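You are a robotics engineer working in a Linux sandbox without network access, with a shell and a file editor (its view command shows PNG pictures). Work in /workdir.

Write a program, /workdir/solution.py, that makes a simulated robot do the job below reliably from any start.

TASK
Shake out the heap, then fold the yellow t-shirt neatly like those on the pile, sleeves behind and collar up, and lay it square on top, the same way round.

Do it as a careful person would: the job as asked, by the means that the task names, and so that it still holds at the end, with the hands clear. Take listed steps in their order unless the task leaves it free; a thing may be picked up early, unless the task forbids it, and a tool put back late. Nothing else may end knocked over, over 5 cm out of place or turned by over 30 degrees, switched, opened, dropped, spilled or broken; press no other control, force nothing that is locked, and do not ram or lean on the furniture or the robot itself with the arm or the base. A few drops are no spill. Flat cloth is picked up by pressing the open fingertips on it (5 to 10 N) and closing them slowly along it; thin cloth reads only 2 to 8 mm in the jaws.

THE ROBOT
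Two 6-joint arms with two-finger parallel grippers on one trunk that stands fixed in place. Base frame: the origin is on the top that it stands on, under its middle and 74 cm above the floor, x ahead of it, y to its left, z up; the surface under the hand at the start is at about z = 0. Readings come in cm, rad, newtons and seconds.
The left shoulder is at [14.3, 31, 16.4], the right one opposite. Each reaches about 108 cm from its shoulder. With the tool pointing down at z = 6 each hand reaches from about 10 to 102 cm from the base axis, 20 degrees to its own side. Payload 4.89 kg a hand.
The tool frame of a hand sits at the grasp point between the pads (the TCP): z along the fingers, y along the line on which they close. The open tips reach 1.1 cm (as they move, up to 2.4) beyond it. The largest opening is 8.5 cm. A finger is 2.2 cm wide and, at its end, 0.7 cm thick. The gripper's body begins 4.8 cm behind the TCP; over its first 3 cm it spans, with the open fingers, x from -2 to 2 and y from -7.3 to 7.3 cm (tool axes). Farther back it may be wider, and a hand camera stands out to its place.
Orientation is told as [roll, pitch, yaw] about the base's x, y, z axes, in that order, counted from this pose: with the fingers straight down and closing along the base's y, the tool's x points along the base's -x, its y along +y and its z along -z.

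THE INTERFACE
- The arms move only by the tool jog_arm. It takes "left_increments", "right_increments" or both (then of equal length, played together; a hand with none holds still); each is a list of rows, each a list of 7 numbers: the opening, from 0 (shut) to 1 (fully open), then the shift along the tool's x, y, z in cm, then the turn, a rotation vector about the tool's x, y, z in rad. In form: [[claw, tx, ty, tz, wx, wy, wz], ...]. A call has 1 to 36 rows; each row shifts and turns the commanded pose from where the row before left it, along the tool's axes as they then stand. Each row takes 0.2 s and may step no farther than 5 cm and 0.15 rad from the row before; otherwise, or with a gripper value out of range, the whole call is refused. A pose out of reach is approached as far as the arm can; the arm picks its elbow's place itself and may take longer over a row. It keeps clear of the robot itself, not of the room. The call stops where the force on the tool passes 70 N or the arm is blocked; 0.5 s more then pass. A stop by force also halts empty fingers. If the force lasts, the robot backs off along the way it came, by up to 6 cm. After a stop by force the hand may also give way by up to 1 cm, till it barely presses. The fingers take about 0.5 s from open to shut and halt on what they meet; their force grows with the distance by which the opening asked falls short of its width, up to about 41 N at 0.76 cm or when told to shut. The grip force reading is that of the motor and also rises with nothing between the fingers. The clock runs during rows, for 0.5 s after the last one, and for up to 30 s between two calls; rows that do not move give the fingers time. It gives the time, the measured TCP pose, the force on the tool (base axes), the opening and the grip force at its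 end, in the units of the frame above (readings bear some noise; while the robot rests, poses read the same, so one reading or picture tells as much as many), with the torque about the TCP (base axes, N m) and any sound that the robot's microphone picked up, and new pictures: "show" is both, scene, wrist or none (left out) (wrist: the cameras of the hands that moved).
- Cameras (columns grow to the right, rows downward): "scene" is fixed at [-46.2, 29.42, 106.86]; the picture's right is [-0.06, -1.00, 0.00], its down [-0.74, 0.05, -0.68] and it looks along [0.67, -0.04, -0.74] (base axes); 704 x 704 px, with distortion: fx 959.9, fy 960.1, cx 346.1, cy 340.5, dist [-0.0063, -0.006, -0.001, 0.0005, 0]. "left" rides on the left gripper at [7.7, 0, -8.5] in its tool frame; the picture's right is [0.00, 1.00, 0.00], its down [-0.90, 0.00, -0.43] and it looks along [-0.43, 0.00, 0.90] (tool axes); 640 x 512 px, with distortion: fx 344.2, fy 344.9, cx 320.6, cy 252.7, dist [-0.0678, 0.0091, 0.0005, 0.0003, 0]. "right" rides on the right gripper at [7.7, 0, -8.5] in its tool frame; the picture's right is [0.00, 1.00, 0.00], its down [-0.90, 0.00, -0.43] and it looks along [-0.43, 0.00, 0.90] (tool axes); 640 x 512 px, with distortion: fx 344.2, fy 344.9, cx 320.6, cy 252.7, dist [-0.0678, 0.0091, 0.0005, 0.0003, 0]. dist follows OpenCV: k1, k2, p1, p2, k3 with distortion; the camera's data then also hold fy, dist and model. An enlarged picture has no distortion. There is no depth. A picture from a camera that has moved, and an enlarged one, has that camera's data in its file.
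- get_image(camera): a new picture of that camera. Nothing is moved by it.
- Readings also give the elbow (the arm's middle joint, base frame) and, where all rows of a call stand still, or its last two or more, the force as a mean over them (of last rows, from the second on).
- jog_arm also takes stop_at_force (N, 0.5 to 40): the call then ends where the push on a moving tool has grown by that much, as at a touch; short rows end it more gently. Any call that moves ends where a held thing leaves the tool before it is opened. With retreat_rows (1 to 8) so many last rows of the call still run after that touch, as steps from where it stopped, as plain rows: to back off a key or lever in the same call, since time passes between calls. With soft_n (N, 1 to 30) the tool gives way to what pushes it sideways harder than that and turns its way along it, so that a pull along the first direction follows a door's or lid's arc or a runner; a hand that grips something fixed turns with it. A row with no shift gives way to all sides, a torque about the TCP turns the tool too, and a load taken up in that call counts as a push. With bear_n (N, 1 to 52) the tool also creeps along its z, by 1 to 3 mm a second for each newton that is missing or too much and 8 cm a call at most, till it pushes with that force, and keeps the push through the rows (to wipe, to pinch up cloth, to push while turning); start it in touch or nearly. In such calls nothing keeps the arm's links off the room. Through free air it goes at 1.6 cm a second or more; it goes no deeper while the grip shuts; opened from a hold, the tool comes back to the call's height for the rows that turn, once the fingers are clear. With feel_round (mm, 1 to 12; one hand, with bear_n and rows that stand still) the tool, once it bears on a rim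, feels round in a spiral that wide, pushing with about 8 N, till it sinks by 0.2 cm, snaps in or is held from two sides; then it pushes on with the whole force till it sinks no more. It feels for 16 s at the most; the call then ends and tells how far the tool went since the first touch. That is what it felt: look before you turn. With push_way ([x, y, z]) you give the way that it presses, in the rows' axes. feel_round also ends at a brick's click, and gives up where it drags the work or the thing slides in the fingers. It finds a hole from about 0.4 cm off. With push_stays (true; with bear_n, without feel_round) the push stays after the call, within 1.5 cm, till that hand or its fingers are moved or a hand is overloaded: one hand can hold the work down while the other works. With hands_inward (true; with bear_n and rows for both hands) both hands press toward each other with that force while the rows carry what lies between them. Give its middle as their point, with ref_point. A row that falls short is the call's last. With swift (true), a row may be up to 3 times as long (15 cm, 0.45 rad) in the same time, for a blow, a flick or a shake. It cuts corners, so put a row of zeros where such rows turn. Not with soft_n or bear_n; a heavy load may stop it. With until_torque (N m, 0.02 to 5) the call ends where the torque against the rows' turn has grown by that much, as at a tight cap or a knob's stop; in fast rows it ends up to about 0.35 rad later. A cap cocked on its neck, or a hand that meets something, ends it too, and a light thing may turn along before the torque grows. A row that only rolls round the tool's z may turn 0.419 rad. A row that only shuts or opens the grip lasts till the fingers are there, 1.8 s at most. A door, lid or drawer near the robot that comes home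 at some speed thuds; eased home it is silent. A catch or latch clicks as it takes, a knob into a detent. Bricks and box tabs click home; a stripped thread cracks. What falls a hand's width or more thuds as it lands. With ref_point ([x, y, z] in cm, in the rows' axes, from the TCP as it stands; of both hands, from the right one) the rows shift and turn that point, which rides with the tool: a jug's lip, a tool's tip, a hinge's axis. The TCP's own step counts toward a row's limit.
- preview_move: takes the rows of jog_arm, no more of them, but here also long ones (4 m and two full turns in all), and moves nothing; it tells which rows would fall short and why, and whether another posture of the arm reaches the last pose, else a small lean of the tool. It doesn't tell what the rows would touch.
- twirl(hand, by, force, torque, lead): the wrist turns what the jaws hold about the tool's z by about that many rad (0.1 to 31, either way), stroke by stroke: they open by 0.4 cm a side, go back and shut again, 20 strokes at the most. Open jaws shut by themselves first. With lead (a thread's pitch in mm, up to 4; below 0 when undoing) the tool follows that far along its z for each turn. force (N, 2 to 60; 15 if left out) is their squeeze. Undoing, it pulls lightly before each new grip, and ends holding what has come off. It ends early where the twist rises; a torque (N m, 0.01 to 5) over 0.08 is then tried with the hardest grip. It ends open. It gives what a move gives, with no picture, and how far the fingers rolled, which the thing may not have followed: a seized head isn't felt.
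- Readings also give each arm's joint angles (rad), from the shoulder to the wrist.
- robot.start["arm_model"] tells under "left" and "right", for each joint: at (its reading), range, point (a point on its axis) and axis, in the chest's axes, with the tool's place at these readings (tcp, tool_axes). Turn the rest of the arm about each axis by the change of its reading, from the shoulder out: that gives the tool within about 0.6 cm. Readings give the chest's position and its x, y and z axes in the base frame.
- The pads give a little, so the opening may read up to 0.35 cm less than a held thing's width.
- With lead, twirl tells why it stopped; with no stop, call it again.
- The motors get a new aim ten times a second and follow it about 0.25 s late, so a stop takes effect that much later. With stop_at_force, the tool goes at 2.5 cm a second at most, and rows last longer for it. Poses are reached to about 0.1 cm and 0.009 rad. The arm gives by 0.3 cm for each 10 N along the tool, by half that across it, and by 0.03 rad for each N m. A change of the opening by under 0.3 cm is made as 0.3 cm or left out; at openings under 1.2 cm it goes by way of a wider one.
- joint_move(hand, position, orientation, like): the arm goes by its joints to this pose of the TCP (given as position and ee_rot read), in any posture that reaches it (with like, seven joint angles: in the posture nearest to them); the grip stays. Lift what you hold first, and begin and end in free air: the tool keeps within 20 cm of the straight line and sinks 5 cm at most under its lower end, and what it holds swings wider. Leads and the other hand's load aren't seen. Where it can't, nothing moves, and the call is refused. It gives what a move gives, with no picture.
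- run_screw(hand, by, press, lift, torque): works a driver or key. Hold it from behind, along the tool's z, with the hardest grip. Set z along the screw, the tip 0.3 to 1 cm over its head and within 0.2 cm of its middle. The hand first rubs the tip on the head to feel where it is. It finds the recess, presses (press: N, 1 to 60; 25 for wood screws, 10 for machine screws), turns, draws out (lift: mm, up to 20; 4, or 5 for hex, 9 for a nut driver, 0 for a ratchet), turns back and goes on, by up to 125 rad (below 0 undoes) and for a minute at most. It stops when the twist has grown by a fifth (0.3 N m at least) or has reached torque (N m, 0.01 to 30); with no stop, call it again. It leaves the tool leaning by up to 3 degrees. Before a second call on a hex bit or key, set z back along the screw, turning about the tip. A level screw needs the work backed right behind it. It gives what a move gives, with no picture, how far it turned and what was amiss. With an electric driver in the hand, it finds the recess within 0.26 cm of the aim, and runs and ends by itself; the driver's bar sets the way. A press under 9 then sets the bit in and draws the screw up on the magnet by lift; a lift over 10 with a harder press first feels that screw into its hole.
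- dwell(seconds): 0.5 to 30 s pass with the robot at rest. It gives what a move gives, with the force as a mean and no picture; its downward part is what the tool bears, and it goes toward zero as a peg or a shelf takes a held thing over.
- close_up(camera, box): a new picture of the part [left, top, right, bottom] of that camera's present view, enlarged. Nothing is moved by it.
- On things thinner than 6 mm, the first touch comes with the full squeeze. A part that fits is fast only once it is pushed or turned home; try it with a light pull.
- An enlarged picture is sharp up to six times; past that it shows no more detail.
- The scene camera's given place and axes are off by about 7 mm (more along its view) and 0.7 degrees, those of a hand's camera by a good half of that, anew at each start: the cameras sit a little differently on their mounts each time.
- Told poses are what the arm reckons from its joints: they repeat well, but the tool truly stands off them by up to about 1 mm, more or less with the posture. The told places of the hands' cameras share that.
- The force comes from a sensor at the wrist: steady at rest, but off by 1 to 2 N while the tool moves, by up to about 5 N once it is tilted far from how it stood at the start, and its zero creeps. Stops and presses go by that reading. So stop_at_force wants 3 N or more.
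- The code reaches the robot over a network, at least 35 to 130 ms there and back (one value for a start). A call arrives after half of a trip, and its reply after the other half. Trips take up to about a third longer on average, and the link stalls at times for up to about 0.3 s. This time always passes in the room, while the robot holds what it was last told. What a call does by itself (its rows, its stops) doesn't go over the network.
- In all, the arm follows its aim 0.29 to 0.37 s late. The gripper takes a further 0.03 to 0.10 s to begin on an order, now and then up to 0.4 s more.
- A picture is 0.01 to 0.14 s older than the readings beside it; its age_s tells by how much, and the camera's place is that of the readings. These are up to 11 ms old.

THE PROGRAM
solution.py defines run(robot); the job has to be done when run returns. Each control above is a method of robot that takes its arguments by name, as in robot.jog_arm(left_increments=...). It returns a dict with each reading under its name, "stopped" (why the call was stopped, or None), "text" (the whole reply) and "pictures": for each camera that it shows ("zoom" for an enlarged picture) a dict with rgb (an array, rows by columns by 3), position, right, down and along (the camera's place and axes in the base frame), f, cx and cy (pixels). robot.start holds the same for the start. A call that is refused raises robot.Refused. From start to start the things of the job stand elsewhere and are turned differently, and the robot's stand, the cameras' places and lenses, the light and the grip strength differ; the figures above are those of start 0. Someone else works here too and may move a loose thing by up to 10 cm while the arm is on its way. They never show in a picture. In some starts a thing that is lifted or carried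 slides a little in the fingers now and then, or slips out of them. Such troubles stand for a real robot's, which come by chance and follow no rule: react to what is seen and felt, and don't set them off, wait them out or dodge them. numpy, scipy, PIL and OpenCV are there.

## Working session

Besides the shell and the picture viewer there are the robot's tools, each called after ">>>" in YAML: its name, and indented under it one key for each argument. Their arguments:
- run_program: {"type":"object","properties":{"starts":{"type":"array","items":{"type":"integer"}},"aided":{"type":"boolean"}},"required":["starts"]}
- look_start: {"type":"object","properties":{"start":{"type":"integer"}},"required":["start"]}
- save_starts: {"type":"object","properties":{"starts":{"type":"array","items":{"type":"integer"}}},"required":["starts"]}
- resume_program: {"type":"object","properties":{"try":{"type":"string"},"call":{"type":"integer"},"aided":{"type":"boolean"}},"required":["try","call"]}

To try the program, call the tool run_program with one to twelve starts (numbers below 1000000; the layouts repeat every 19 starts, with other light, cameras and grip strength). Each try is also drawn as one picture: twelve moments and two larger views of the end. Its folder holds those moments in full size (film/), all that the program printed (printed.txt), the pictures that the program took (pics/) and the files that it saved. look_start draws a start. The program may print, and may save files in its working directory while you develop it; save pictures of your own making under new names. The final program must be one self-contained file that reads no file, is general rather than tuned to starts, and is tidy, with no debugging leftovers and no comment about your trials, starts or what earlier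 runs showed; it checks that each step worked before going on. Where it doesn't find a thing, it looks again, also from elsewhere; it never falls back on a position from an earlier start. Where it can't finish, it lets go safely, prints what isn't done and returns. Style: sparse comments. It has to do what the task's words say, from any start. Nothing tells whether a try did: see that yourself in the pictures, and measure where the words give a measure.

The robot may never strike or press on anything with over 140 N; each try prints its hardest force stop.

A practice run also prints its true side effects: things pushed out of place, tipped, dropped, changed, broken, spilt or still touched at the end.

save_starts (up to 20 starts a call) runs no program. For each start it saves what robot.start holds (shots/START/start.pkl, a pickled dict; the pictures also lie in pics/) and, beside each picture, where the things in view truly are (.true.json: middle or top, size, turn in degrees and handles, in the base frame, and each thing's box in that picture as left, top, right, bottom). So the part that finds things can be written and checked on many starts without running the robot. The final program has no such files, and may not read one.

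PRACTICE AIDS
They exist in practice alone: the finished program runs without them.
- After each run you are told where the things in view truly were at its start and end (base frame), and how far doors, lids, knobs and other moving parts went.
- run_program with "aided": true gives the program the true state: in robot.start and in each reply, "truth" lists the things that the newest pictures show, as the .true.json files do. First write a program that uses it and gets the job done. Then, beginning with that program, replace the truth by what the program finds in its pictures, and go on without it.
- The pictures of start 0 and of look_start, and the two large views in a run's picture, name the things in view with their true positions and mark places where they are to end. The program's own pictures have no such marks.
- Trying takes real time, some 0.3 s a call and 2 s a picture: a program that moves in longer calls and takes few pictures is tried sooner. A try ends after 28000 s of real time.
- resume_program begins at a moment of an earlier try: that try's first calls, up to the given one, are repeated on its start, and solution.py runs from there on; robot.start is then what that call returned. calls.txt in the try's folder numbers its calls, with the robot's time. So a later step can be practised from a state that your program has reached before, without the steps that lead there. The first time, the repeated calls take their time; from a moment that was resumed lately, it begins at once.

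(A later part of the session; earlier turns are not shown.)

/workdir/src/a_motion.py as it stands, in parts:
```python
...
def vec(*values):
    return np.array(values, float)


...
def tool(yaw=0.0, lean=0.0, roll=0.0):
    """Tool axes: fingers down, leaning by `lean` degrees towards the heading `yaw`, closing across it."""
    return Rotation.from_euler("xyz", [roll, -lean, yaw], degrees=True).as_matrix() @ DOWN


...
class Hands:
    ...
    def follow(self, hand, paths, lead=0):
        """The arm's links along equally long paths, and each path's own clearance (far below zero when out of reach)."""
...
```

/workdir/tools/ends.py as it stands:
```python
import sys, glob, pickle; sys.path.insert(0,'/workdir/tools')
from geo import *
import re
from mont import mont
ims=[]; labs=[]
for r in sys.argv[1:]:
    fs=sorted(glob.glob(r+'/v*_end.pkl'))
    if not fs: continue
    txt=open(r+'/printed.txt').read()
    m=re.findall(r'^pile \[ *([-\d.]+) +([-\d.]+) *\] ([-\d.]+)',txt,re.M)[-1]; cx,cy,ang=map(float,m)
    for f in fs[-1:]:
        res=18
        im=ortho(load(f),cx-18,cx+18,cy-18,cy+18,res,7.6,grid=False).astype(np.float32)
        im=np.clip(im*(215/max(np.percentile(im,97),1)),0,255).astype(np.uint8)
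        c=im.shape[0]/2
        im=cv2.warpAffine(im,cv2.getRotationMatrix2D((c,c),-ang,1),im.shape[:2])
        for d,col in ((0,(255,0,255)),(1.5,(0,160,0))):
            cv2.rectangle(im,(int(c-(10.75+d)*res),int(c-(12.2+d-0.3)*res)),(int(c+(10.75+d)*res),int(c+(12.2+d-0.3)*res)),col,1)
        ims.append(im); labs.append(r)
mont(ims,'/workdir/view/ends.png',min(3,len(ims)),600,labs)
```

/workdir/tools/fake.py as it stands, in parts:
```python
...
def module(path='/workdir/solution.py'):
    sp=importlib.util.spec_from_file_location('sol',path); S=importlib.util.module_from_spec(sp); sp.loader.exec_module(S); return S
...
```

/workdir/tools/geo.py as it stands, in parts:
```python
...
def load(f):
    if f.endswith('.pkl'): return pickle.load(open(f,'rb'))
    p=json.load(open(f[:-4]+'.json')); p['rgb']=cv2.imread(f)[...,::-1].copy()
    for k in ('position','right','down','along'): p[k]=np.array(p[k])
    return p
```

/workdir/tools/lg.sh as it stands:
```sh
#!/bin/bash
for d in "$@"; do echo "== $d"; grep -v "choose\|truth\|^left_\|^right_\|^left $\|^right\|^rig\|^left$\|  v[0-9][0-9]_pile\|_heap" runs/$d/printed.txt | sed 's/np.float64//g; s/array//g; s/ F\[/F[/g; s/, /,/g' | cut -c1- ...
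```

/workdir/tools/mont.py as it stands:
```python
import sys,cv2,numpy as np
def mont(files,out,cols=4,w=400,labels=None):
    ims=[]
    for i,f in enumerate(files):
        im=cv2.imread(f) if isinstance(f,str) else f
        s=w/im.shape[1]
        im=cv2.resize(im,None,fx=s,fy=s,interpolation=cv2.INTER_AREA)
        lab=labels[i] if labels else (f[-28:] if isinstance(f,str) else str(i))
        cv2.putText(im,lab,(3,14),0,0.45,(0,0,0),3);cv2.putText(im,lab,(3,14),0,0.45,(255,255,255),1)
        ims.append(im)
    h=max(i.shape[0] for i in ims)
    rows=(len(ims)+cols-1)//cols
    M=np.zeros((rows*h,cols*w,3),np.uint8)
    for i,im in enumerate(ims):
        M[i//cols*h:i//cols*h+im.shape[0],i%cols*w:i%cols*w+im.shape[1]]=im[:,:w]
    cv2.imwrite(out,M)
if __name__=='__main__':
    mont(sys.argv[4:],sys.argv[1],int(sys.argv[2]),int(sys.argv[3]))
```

```bash
cd /workdir && grep -h taper runs/022_*/printed.txt | tr '\n' ' '; python3 tools/ends.py runs/022_start19 runs/022_start22 runs/022_start28 runs/022_start33 runs/022_start35; W=170 tools/lg.sh 022_start37 022_start24 | head -150
```

```text
taper 0.8 taper 0.8 taper 1.8 taper 1.8 taper 0.8 taper 0.8 taper 1.8 taper 0.8 == 022_start37
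taper 0.8
walls [64.5 55.5]
pile [ 25.8 -21.3] 24.3 [23.9 21.3  5.2]
    pairs []
[82|13] top l[32.0,32.0,58.0]F[1.1,-1.0,-0.2] w4.25 r[23.1,17.2,9.6]F[-0.2,-0.1,0.5] w0.47
[247|23] laid l[32.0,32.0,58.0]F[0.9,0.1,-0.2] w4.25 r[51.0,-15.9,3.6]F[-0.9,1.6,4.6] w0.47
  v03_line area 423
[388|31] pinched l[40.3,4.5,2.7]F[1.2,-0.9,6.9] w0.36 r[51.0,-15.9,3.6]F[-0.5,1.7,4.2] w0.47
    length 23.2
[528|42] laid l[46.8,36.9,3.5]F[0.1,-0.7,0.4] w0.36 r[38.1,-21.8,37.9]F[0.1,-0.1,-0.1] w4.28
  v04_line area 639
[624|50] pinched l[46.8,36.9,3.5]F[0.1,0.1,0.6] w0.36 r[50.0,-13.5,2.7]F[-0.5,-0.1,7.4] w0.25
    length 50.5
[703|56] taut l[44.0,33.9,50.0]F[0.1,-1.7,-2.1] w0.36 r[44.0,-20.9,50.0]F[-0.1,1.6,-0.9] w0.25
[781|62] across l[53.9,37.0,3.5]F[-0.3,-1.0,-1.5] w0.36 r[54.0,-16.7,3.4]F[0.5,1.2,-0.9] w0.22
  v05_look area 1078
    neck fits [0.45,0.7,0.3]
[864|75] pinched l[49.4,32.6,2.8]F[-0.4,-1.0,6.2] w0.32 r[30.6,13.4,2.6]F[0.2,0.2,6.7] w0.29
[971|84] flat l[22.0,32.9,7.0]F[0.8,-0.2,0.8] w0.29 r[22.0,7.2,6.9]F[-0.8,-0.9,1.5] w0.29
  v06_look area 1541
    neck fits [0.72,0.95,0.88]
[1136|100] pinched l[54.6,33.4,2.8]F[-0.3,0.6,9.4] w0.4 r[55.8,5.8,2.8]F[0.8,-2.1,10.6] w0.29
[1252|110] carried l[57.6,34.2,3.6]F[0.9,-0.4,-1.1] w0.36 r[57.6,5.6,3.5]F[0.5,1.2,-1.3] w0.29
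stopped: stopped in row 6 (left hand): the arm was blocked; the commanded pose is now the measured one
stopped: stopped in row 3 (left hand): the arm was blocked (forearm on something outside); the commanded pose is now the measured one
Trying again: an arm was held up
[1277|112] trouble l[57.7,37.7,3.6]F[0.0,-0.9,-2.8] w2.56 r[57.6,1.9,3.6]F[1.0,0.9,-1.3] w2.56
  v07_look area 1586
    neck fits [0.76,0.78,0.77]
[1334|123] pinched l[57.2,33.6,2.8]F[0.0,2.9,10.8] w0.36 r[57.6,6.4,2.8]F[0.9,-2.8,10.3] w0.29
[1468|134] carried l[55.8,34.2,3.4]F[1.0,-1.1,-2.4] w0.36 r[56.2,5.7,3.6]F[0.7,1.4,-1.2] w0.29
stopped: stopped in row 6 (left hand): the arm was blocked; the commanded pose is now the measured one
stopped: stopped in row 3 (left hand): the arm was blocked (forearm on something outside); the commanded pose is now the measured one
Trying again: an arm was held up
[1498|138] trouble l[56.0,36.9,4.3]F[1.1,0.1,-3.7] w2.56 r[56.0,1.7,3.6]F[1.0,1.0,-1.3] w2.56
  v08_look area 1453
    neck fits [0.42,0.78,0.88]
[1553|148] pinched l[56.4,33.6,2.8]F[-0.4,1.3,12.5] w0.32 r[57.6,7.6,2.8]F[2.3,-1.8,9.8] w0.29
[1656|158] carried l[56.0,34.2,3.6]F[0.7,-1.0,-1.4] w0.36 r[55.8,5.8,3.5]F[0.7,0.9,-1.6] w0.29
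stopped: stopped in row 6 (left hand): the arm was blocked; the commanded pose is now the measured one
stopped: stopped in row 3 (left hand): the arm was blocked (forearm on something outside); the commanded pose is now the measured one
Trying again: an arm was held up
[1681|161] trouble l[55.9,36.7,4.2]F[1.1,-0.3,-2.8] w2.56 r[55.9,1.8,3.6]F[0.9,0.6,-1.5] w2.59
  v09_look area 1444
    neck fits [0.28,0.84,0.86]
[1796|176] pinched l[57.5,33.0,2.8]F[-2.8,0.6,17.5] w0.43 r[57.3,6.6,2.8]F[2.6,-0.9,10.8] w0.36
[1954|186] carried l[56.5,34.2,3.5]F[1.1,-0.9,-2.5] w0.43 r[56.6,5.8,3.5]F[0.8,1.5,-1.6] w0.36
stopped: stopped in row 6 (left hand): the arm was blocked; the commanded pose is now the measured one
stopped: stopped in row 2 (left hand): the arm was blocked (forearm on something outside); the commanded pose is now the measured one
Trying again: an arm was held up
[1982|189] trouble l[56.6,36.5,4.2]F[1.3,-0.1,-1.9] w2.52 r[56.6,1.9,3.6]F[0.8,0.5,-1.3] w2.56
  v10_look area 1496
    neck fits [0.29,1.12,0.85]
[2027|200] pinched l[56.4,33.4,2.7]F[2.1,2.2,8.8] w0.36 r[57.5,7.7,2.7]F[1.6,-2.0,9.9] w0.29
[2123|209] carried l[56.0,34.2,3.6]F[1.7,-2.3,-1.9] w0.36 r[56.0,5.8,3.6]F[0.5,2.6,-1.3] w0.29
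stopped: stopped in row 6 (left hand): the arm was blocked (forearm on something outside); the commanded pose is now the measured one
stopped: stopped in row 4 (left hand): the arm was blocked; the commanded pose is now the measured one
Trying again: an arm was held up
[2156|213] trouble l[56.0,37.8,3.8]F[0.8,-0.9,-1.9] w2.56 r[55.8,2.0,3.8]F[1.3,1.2,-1.3] w2.59
  v11_look area 1426
    neck fits [0.3,1.2,0.69]
[2245|228] pinched l[56.4,33.8,2.8]F[2.1,0.6,7.5] w0.47 r[57.6,9.0,2.9]F[1.4,-2.7,10.3] w0.29
[2328|238] carried l[55.9,34.3,3.5]F[1.4,-2.3,-0.9] w0.47 r[56.2,5.9,3.6]F[0.1,3.6,-0.2] w0.29
stopped: stopped in row 6 (left hand): the arm was blocked; the commanded pose is now the measured one
stopped: stopped in row 3 (left hand): the arm was blocked (forearm on something outside); the commanded pose is now the measured one
Trying again: an arm was held up
[2357|241] trouble l[56.0,36.8,4.3]F[1.3,0.0,-1.7] w2.56 r[55.9,1.7,3.6]F[0.7,0.8,-1.6] w2.56
Not done: the shirt is not folded on the pile,because an arm was held up
== 022_start24
taper 1.8
walls [64.3 66.3]
pile [ 20.7 -13.7] 15.1 [23.7 21.2  5.7]
    pairs []
[72|13] top l[28.8,28.6,9.5]F[0.5,0.1,0.3] w0.44 r[38.0,-22.0,38.0]F[-0.2,0.5,0.4] w4.24
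[243|23] laid l[50.8,-16.2,3.7]F[-0.3,2.5,4.8] w0.44 r[38.0,-22.0,38.0]F[-0.3,0.5,0.5] w4.24
  v03_line area 462
[418|40] pinched l[46.7,11.3,2.6]F[-0.4,-0.5,9.7] w0.44 r[38.0,-22.0,38.0]F[0.2,0.6,0.4] w4.24
    length 27.8
[542|50] laid l[47.0,36.8,3.4]F[-0.3,0.0,-0.2] w0.39 r[38.0,-22.0,38.0]F[0.3,0.8,0.1] w4.24
  v04_line area 633
[654|59] pinched l[47.0,36.8,3.4]F[-0.1,-0.3,0.3] w0.39 r[40.3,-9.6,2.9]F[0.8,0.7,7.9] w0.81
    length 46.9
stopped: stopped in row 9 (right hand): the force on the tool changed by as much as was asked; the commanded pose now lies on the row's line,as far along as t
[764|66] taut l[44.1,38.0,49.9]F[-0.6,-3.4,-1.8] w0.39 r[44.1,-16.3,49.9]F[0.1,3.5,-0.1] w0.81
[863|72] across l[53.7,41.1,3.5]F[-0.4,-3.3,-1.0] w0.39 r[53.8,-12.1,3.6]F[-0.5,3.5,0.1] w0.73
  v05_look area 931
    neck fits [0.44,1.03,0.42]
[1007|90] pinched l[47.6,34.3,2.6]F[1.3,-1.5,5.6] w0.29 r[34.2,11.8,2.7]F[1.1,0.3,6.8] w0.21
[1170|99] flat l[21.9,38.7,7.0]F[-0.1,1.0,1.0] w0.23 r[22.0,13.2,7.0]F[1.2,0.6,0.4] w0.21
  v06_look area 1466
    neck fits [0.96,0.86,0.94]
[1242|110] pinched l[54.6,39.1,2.8]F[-1.2,4.0,10.1] w0.29 r[55.7,13.2,2.8]F[1.9,-1.5,9.1] w0.31
[1369|120] carried l[57.6,40.2,3.6]F[0.7,-0.3,-1.3] w0.29 r[57.7,11.9,3.6]F[-0.4,0.3,0.6] w0.29
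  v07_look area 1474
    neck fits [0.96,0.88,0.81]
[1450|133] pinched l[57.2,38.9,2.8]F[0.8,4.1,11.1] w0.23 r[56.4,11.8,2.9]F[1.3,-2.6,9.3] w0.36
[1567|145] carried l[55.5,40.3,3.6]F[0.2,0.7,-1.9] w0.23 r[55.5,11.8,3.6]F[-0.1,0.0,0.2] w0.36
  v08_look area 1377
    neck fits [0.55,1.0,1.07]
    pairs [([[24.3,47.9],[61.7,12.4]],(51.5)),([[61.4,41.9],[27.7,7.4]],(48.3)),([[61.4,41.9],[19.7,20.6]],(46.9))]
[1672|162] pinched l[26.0,45.6,2.9]F[0.9,-1.0,8.8] w0.36 r[59.3,13.8,2.8]F[-0.3,0.0,10.9] w0.29
stopped: stopped in row 9 (right hand): the force on the tool changed by as much as was asked; the commanded pose now lies on the row's line,as far along as t
[1762|169] taut l[44.0,38.1,49.8]F[-0.2,-2.9,-1.2] w0.36 r[44.1,-15.1,50.0]F[0.4,3.9,0.2] w0.29
[1890|175] across l[53.8,41.1,3.6]F[0.3,-2.9,-1.0] w0.36 r[53.8,-11.2,3.6]F[-0.6,2.6,2.5] w0.29
  v09_look area 1104
    neck fits [0.25,1.25,0.27]
[1989|189] pinched l[49.2,36.2,2.8]F[0.7,0.3,2.3] w0.31 r[29.6,18.1,2.6]F[1.6,1.6,6.9] w0.23
[2072|198] flat l[21.9,38.8,7.0]F[0.3,0.9,0.7] w0.31 r[22.0,13.3,7.1]F[1.8,0.2,0.6] w0.23
  v10_look area 1431
    neck fits [1.03,0.95,0.9]
[2177|209] pinched l[54.1,38.6,2.8]F[2.0,3.7,8.1] w0.29 r[56.4,12.6,2.8]F[0.6,-2.8,9.5] w0.31
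[2258|219] carried l[57.4,40.3,3.6]F[0.9,1.5,-1.4] w0.29 r[57.5,11.7,3.5]F[-0.8,-0.4,-0.4] w0.31
  v11_look area 1480
    neck fits [0.86,0.91,0.85]
[2312|231] pinched l[57.2,39.8,2.8]F[1.0,3.8,9.6] w0.29 r[56.6,12.6,2.8]F[0.8,-2.2,8.7] w0.36
[2414|242] carried l[55.8,40.1,3.5]F[1.4,0.6,-1.7] w0.29 r[55.9,11.8,3.6]F[-0.4,-0.4,0.2] w0.36
  v12_look area 1418
    neck fits [0.97,0.82,0.84]
    pairs [([[21.9,45.5],[60.3,10.5]],(52.0)),([[60.8,42.5],[26.3,6.9]],(49.5)),([[60.8,42.5],[18.0,19.5]],(48.5))]
fell short 6.2 time_s: 250.9
fell short 4.7 time_s: 251.8
fell short 5.8 time_s: 257.1
fell short 4.5 time_s: 258.0
fell short 5.8 time_s: 263.1
fell short 4.4 time_s: 264.0
Trying again: an arm was held up
[2460|268] trouble l[35.0,31.3,23.4]F[-0.1,1.4,0.4] w8.53 r[44.9,-5.5,24.3]F[0.6,-0.5,-0.8] w4.29
Not done: the shirt is not folded on the pile,because an arm was held up
```

View /workdir/view/ends.png

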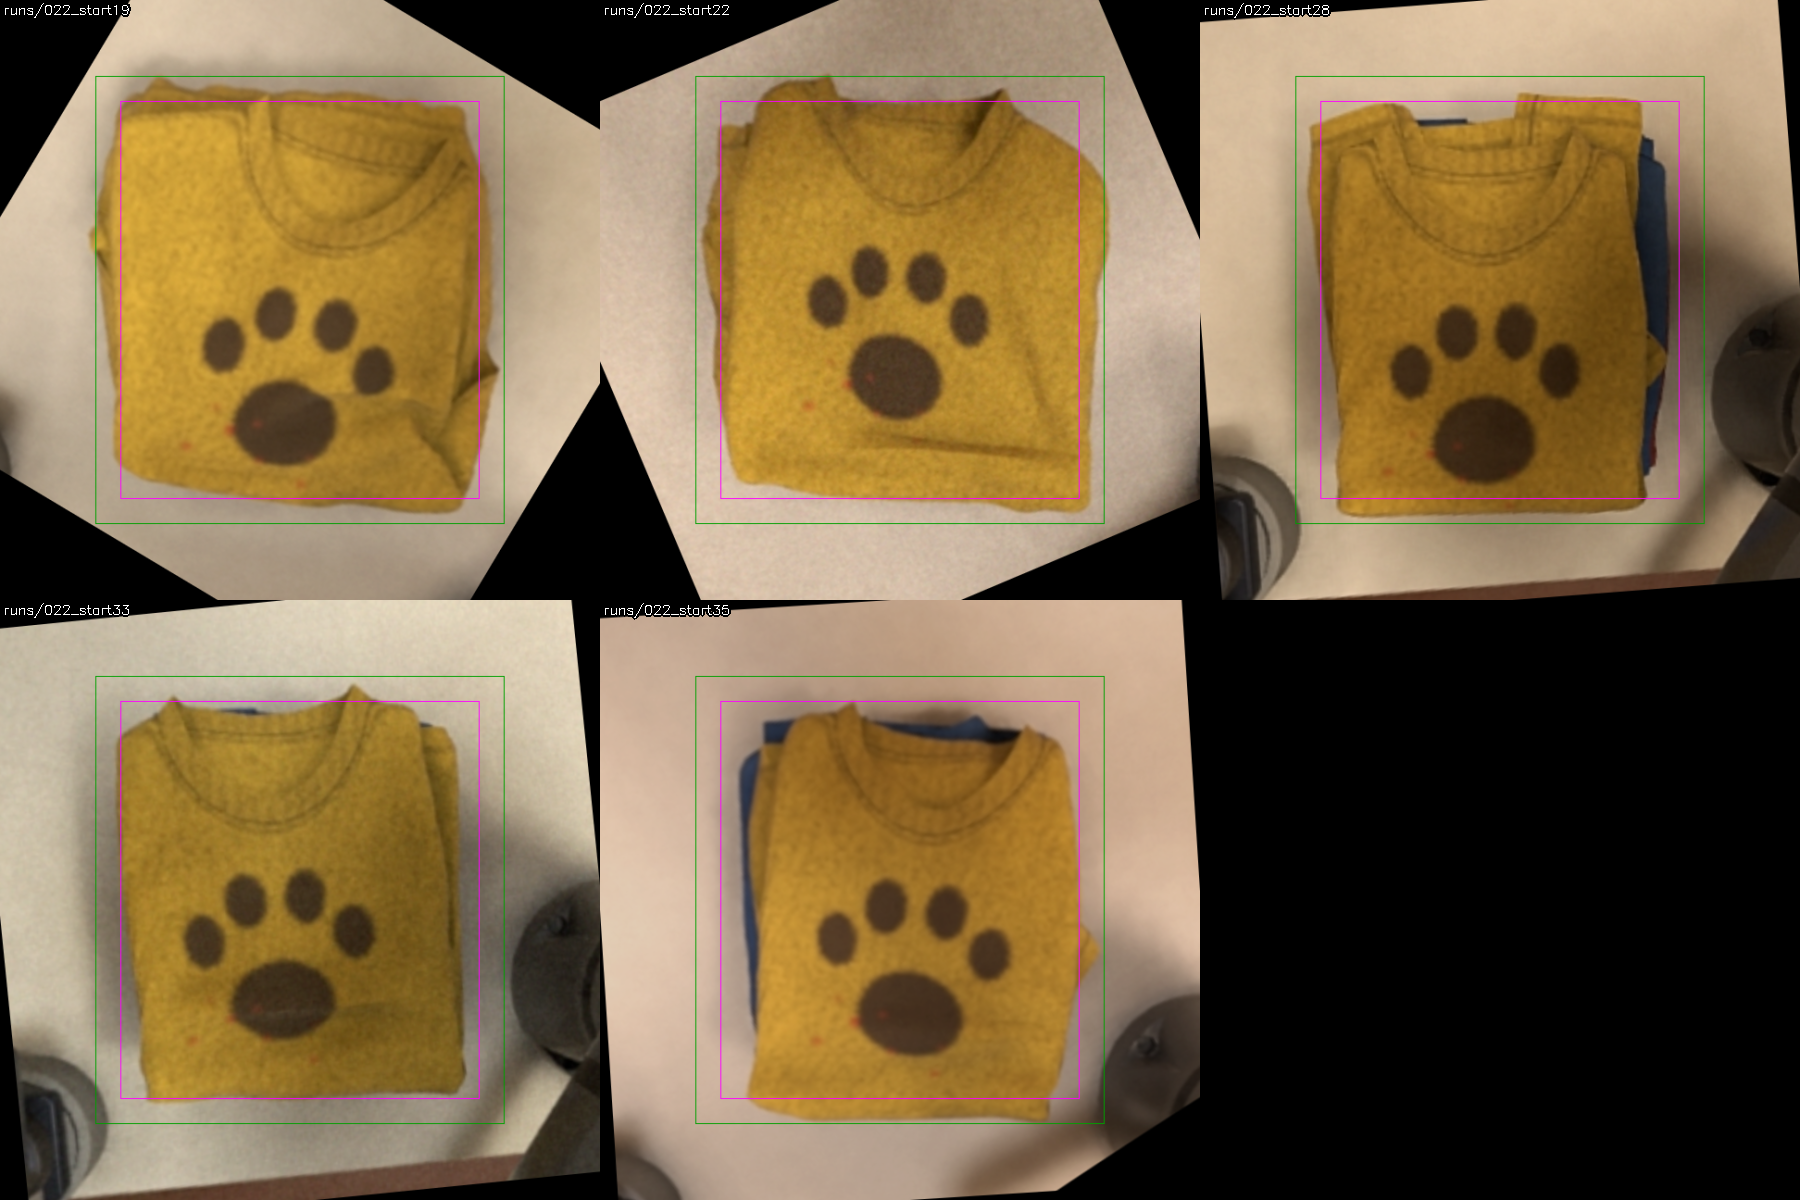

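```bash
cd /workdir && cat > tools/looks.py <<'EOF'
import sys,glob,cv2,numpy as np; sys.path.insert(0,'/workdir/tools')
from mont import mont
n=int(sys.argv[1]); ims=[];labs=[]
for r in sys.argv[2:]:
    fs=sorted(glob.glob(f'/workdir/runs/{r}/v*_look.png'))[-n:]
    for f in fs:
        ims.append(cv2.imread(f)[10:360,20:440]); labs.append(r[-7:]+' '+f[-12:-9])
    for k in range(n-len(fs)): ims.append(np.zeros((350,420,3),np.uint8)); labs.append('')
mont(ims,'/workdir/view/looks.png',n,min(420,2000//n),labs)
EOF
python3 tools/looks.py 7 022_start19 022_start22 022_start28 022_start33 022_start35 022_start31
```

```text
(no output)
```

View /workdir/view/looks.png

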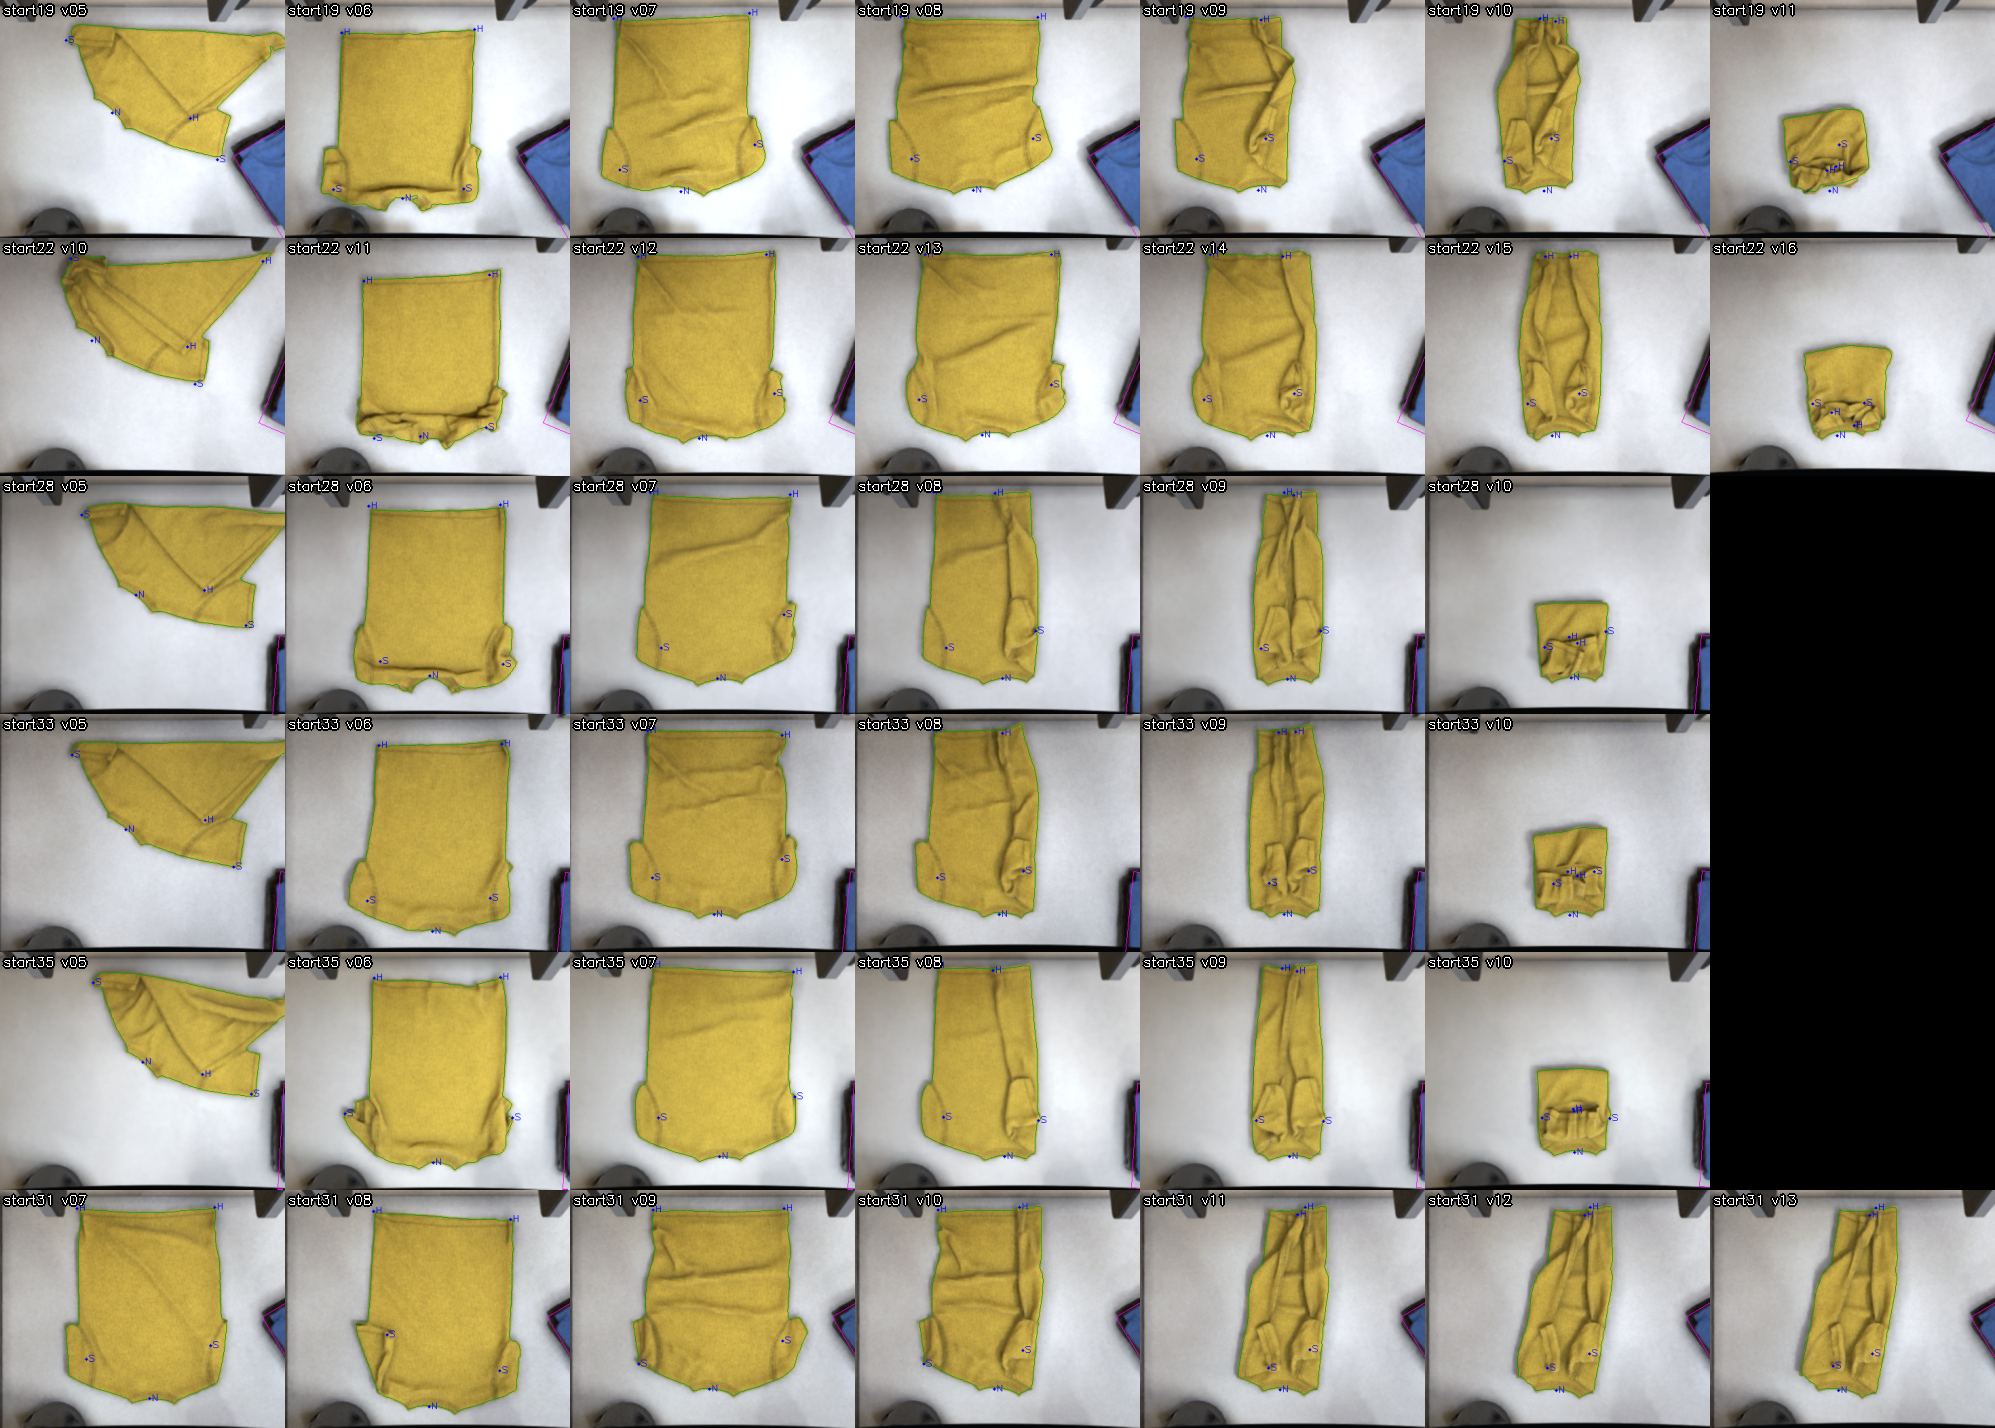

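```bash
cd /workdir && python3 tools/looks.py 7 022_start24 022_start37; grep -n "" runs/022_start37/calls.txt | sed -n 48,58p | cut -c1-400
```

```text
48:48 100.1 s jog_arm
49:49 103.5 s jog_arm
50:50 105.2 s jog_arm
51:51 109.5 s jog_arm
52:52 111.2 s jog_arm
53:53 112.2 s jog_arm
54:54 113.8 s jog_arm
55:55 115.8 s jog_arm
56:56 115.8 s get_image
57:57 118.3 s jog_arm
58:58 119.6 s jog_arm
```

View /workdir/view/looks.png

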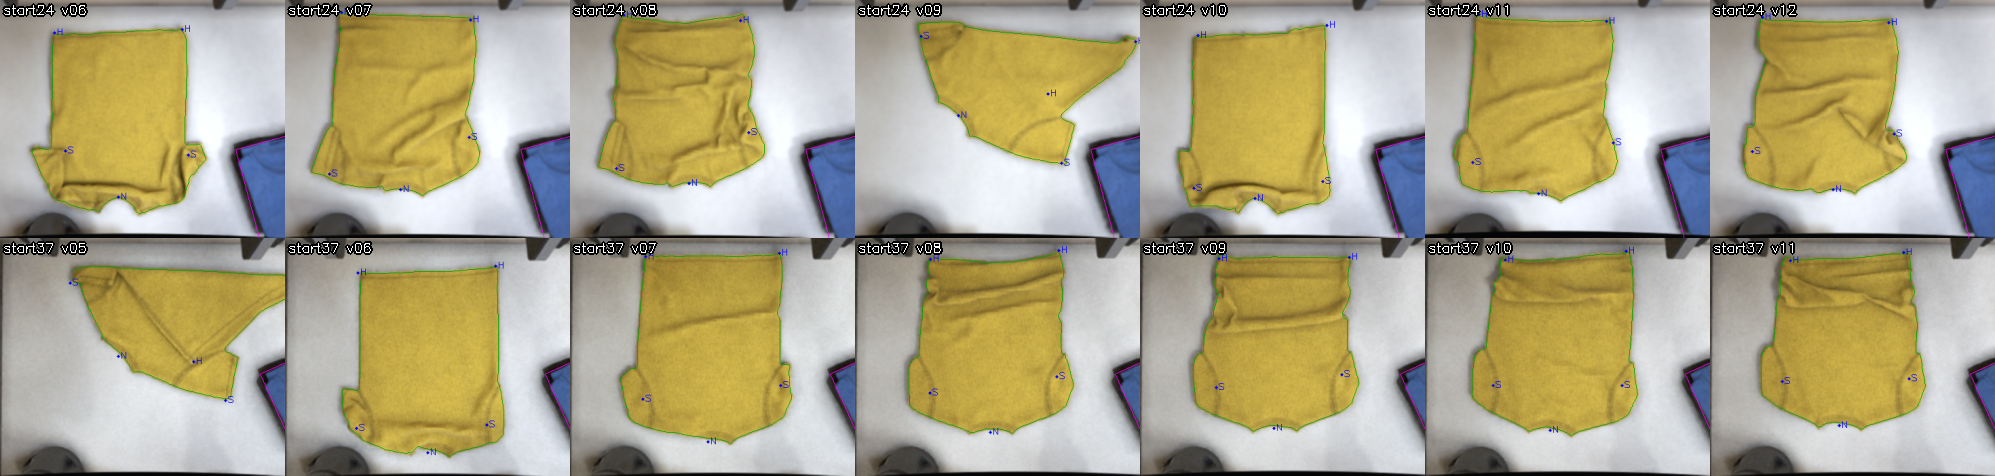

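View /workdir/runs/022_start37/film.png

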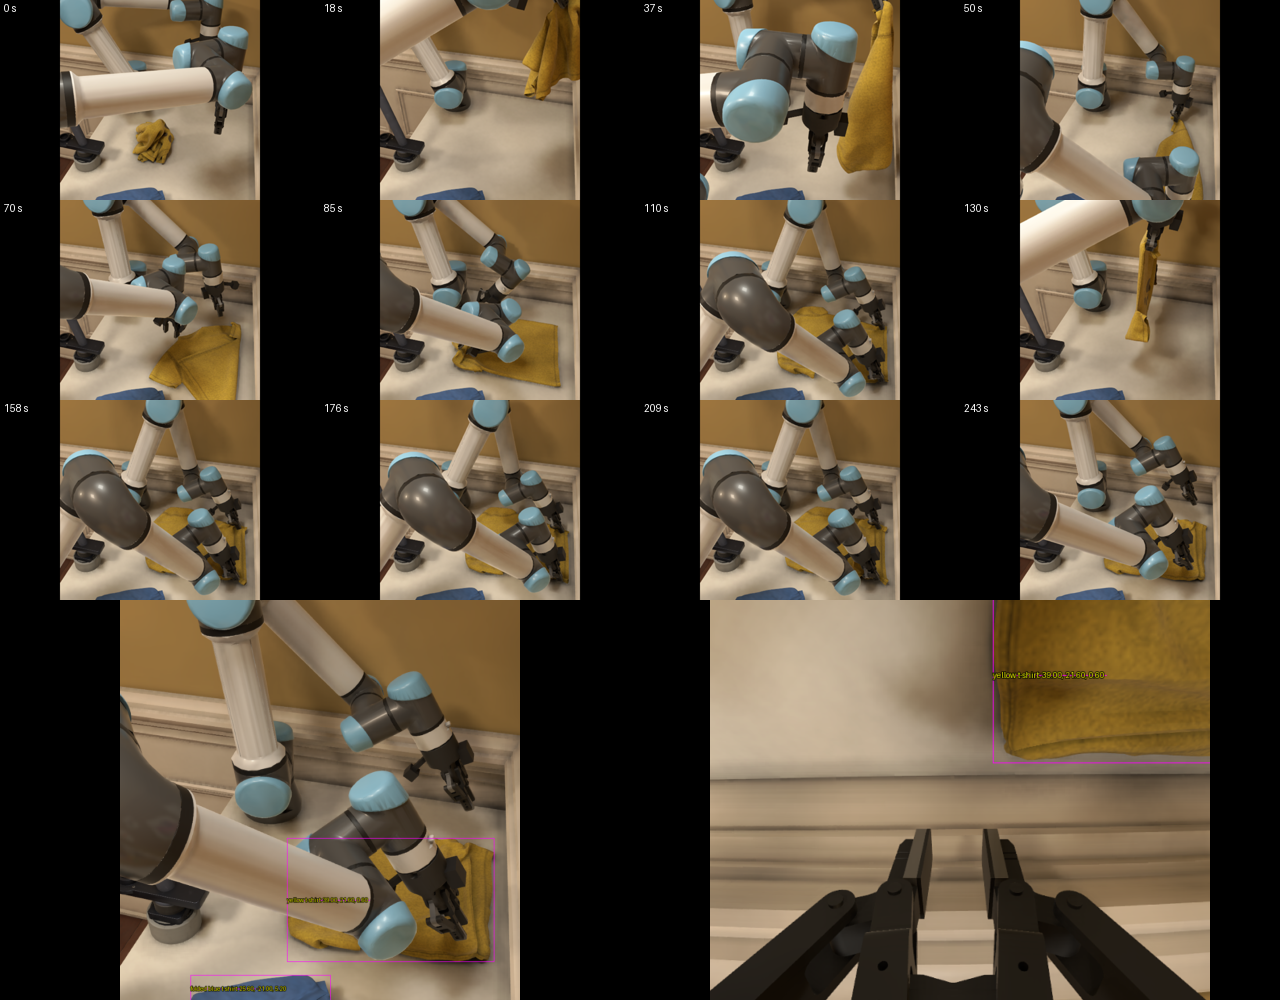

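```bash
cd /workdir && for s in 28 31 33 35 37; do grep -m1 walls runs/022_start$s/printed.txt; grep -m1 "carried" runs/022_start$s/printed.txt | cut -c1-120; grep -c "blocked" runs/022_start$s/printed.txt; done; sed -n 1,60p tools/fake.py; cat > /tmp/t1.py <<'EOF'
import sys,pickle; sys.path.insert(0,'/workdir/tools')
from fake import *
S=module()
class R: start=pickle.load(open('/workdir/shots/18/start.pkl','rb'))
H=S.Hands(R); H.walls=S.vec(64.5,55.5)
np.set_printoptions(precision=1,suppress=True)
for p,lean in (((57.7,37.7,3.6),32),((56,36.7,4.2),32),((56,34.2,3.6),32)):
    L,room=H.follow('left',[[(S.vec(*p),S.tool(0,lean),0.3)]],lead=5)
    print(p,room); print(L[0,0,3:7].reshape(-1,6))
EOF
python3 /tmp/t1.py
```

```text
walls [63.8 55.5]
[1283|117] carried l[56.8, 33.2, 3.5] F[0.0, 0.6, 0.7] w0.29 r[56.8, 4.7, 3.5] F[1.0, -0.9, -0.2] w0.31
0
walls [64.2 55.2]
[1477|125] carried l[57.5, 32.7, 3.7] F[1.4, -0.1, -1.8] w0.44 r[57.3, 4.4, 3.5] F[-1.2, 0.6, 1.5] w0.23
0
walls [64.5 55.7]
[1245|111] carried l[57.7, 32.9, 3.6] F[0.3, 0.4, 0.0] w0.33 r[57.6, 4.5, 3.5] F[-0.4, 0.7, -0.3] w0.36
0
walls [64.3 66. ]
[1416|130] carried l[57.6, 32.8, 3.6] F[1.3, 0.0, -1.5] w0.32 r[57.7, 4.4, 3.6] F[-1.2, 0.7, -0.7] w0.32
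0
walls [64.5 55.5]
[1252|110] carried l[57.6, 34.2, 3.6] F[0.9, -0.4, -1.1] w0.36 r[57.6, 5.6, 3.5] F[0.5, 1.2, -1.3] w0.29
12
"""Kinematic stand-in for the robot: catches crashes and unreachable ways before a real run."""
import sys, pickle, numpy as np, importlib.util, os
from scipy.spatial.transform import Rotation as Rot
DOWN=np.diag([-1.,1,-1])
def module(path='/workdir/solution.py'):
    sp=importlib.util.spec_from_file_location('sol',path); S=importlib.util.module_from_spec(sp); sp.loader.exec_module(S); return S
class Fake:
    class Refused(Exception): pass
    def __init__(s,S,start=14,draw=None):
        s.S=S; s.start=pickle.load(open(f'/workdir/shots/{start}/start.pkl','rb')); s.st=dict(s.start)
        s.arms={h:S.Arm(s.start['arm_model'][h],np.array(s.start['chest position'])) for h in S.HANDS}
        s.draw=draw; s.log=[]
    def jog_arm(s,left_increments=None,right_increments=None,**kw):
        st=dict(s.st); n=0
        for h,rows in(('left',left_increments),('right',right_increments)):
            if rows is None: continue
            assert 1<=len(rows)<=36; n=len(rows)
            p=np.array(st[h+'_position']); R=Rot.from_euler('xyz',st[h+'_ee_rot']).as_matrix()@DOWN
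            q=np.array(st[h+'_joint angles'])[s.S.Arm.JOINTS]
            for r in rows:
                m=3 if kw.get('swift') else 1
                assert 0<=r[0]<=1 and np.linalg.norm(r[1:4])<=5*m and np.linalg.norm(r[4:])<=.15*m,r
                p=p+R@r[1:4]; R=R@Rot.from_rotvec(r[4:]).as_matrix(); q=s.arms[h].inverse(p[None],R[None],q[None])[0][0]
            st[h+'_position']=list(p); st[h+'_ee_rot']=list(Rot.from_matrix(R@DOWN).as_euler('xyz')); st[h+'_width']=max(0.3,rows[-1][0]*8.5)
            st[h+'_joint angles']=list(np.insert(q,2,0))
        st['time_s']+=n*.2+.6; st['stopped']=None; s.st=st; s.log.append(st); return st
    def dwell(s,seconds): s.st=dict(s.st,time_s=s.st['time_s']+seconds); return s.st
    def get_image(s,camera):
        if camera=='scene': return dict(pictures={'scene':s.start['pictures']['scene']})
        p=np.array(s.st[camera+'_position']); R=Rot.from_euler('xyz',s.st[camera+'_ee_rot']).as_matrix()@DOWN
        pic=dict(position=p+R@[7.7,0,-8.5],right=R@[0,1,0],down=R@[-.9026,0,-.4305],along=R@[-.4305,0,.9026],f=344.2,cx=320.,cy=253.)
        im=np.full((512,640,3),(170,155,135),np.uint8)
        import cv2
        for poly,z,col in s.draw(s):
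            uv=s.S.project(pic,np.c_[np.array(poly,float),np.full(len(poly),z)]); cv2.fillPoly(im,[uv.round().astype(np.int32)],col)
        pic['rgb']=im; return dict(pictures={camera:pic})
(57.7, 37.7, 3.6) [1.6]
[[24.6 30.8 56.  21.2 45.  56. ]
 [21.2 45.  56.  33.6 48.  18.9]
 [33.1 49.8 18.9 36.6 35.7 18.9]
 [34.8 35.4 19.3 50.2 37.7 15.6]]
(56, 36.7, 4.2) [2.6]
[[22.9 30.2 56.6 19.7 44.4 56.6]
 [19.7 44.4 56.6 32.  47.2 19.5]
 [31.6 49.  19.5 34.8 34.8 19.5]
 [33.1 34.6 19.9 48.5 36.7 16.2]]
(56, 34.2, 3.6) [3.3]
[[23.2 29.2 56.2 20.9 43.6 56.2]
 [20.9 43.6 56.2 32.8 45.5 18.9]
 [32.5 47.2 18.9 34.8 32.9 18.9]
 [33.  32.7 19.3 48.5 34.2 15.6]]
```

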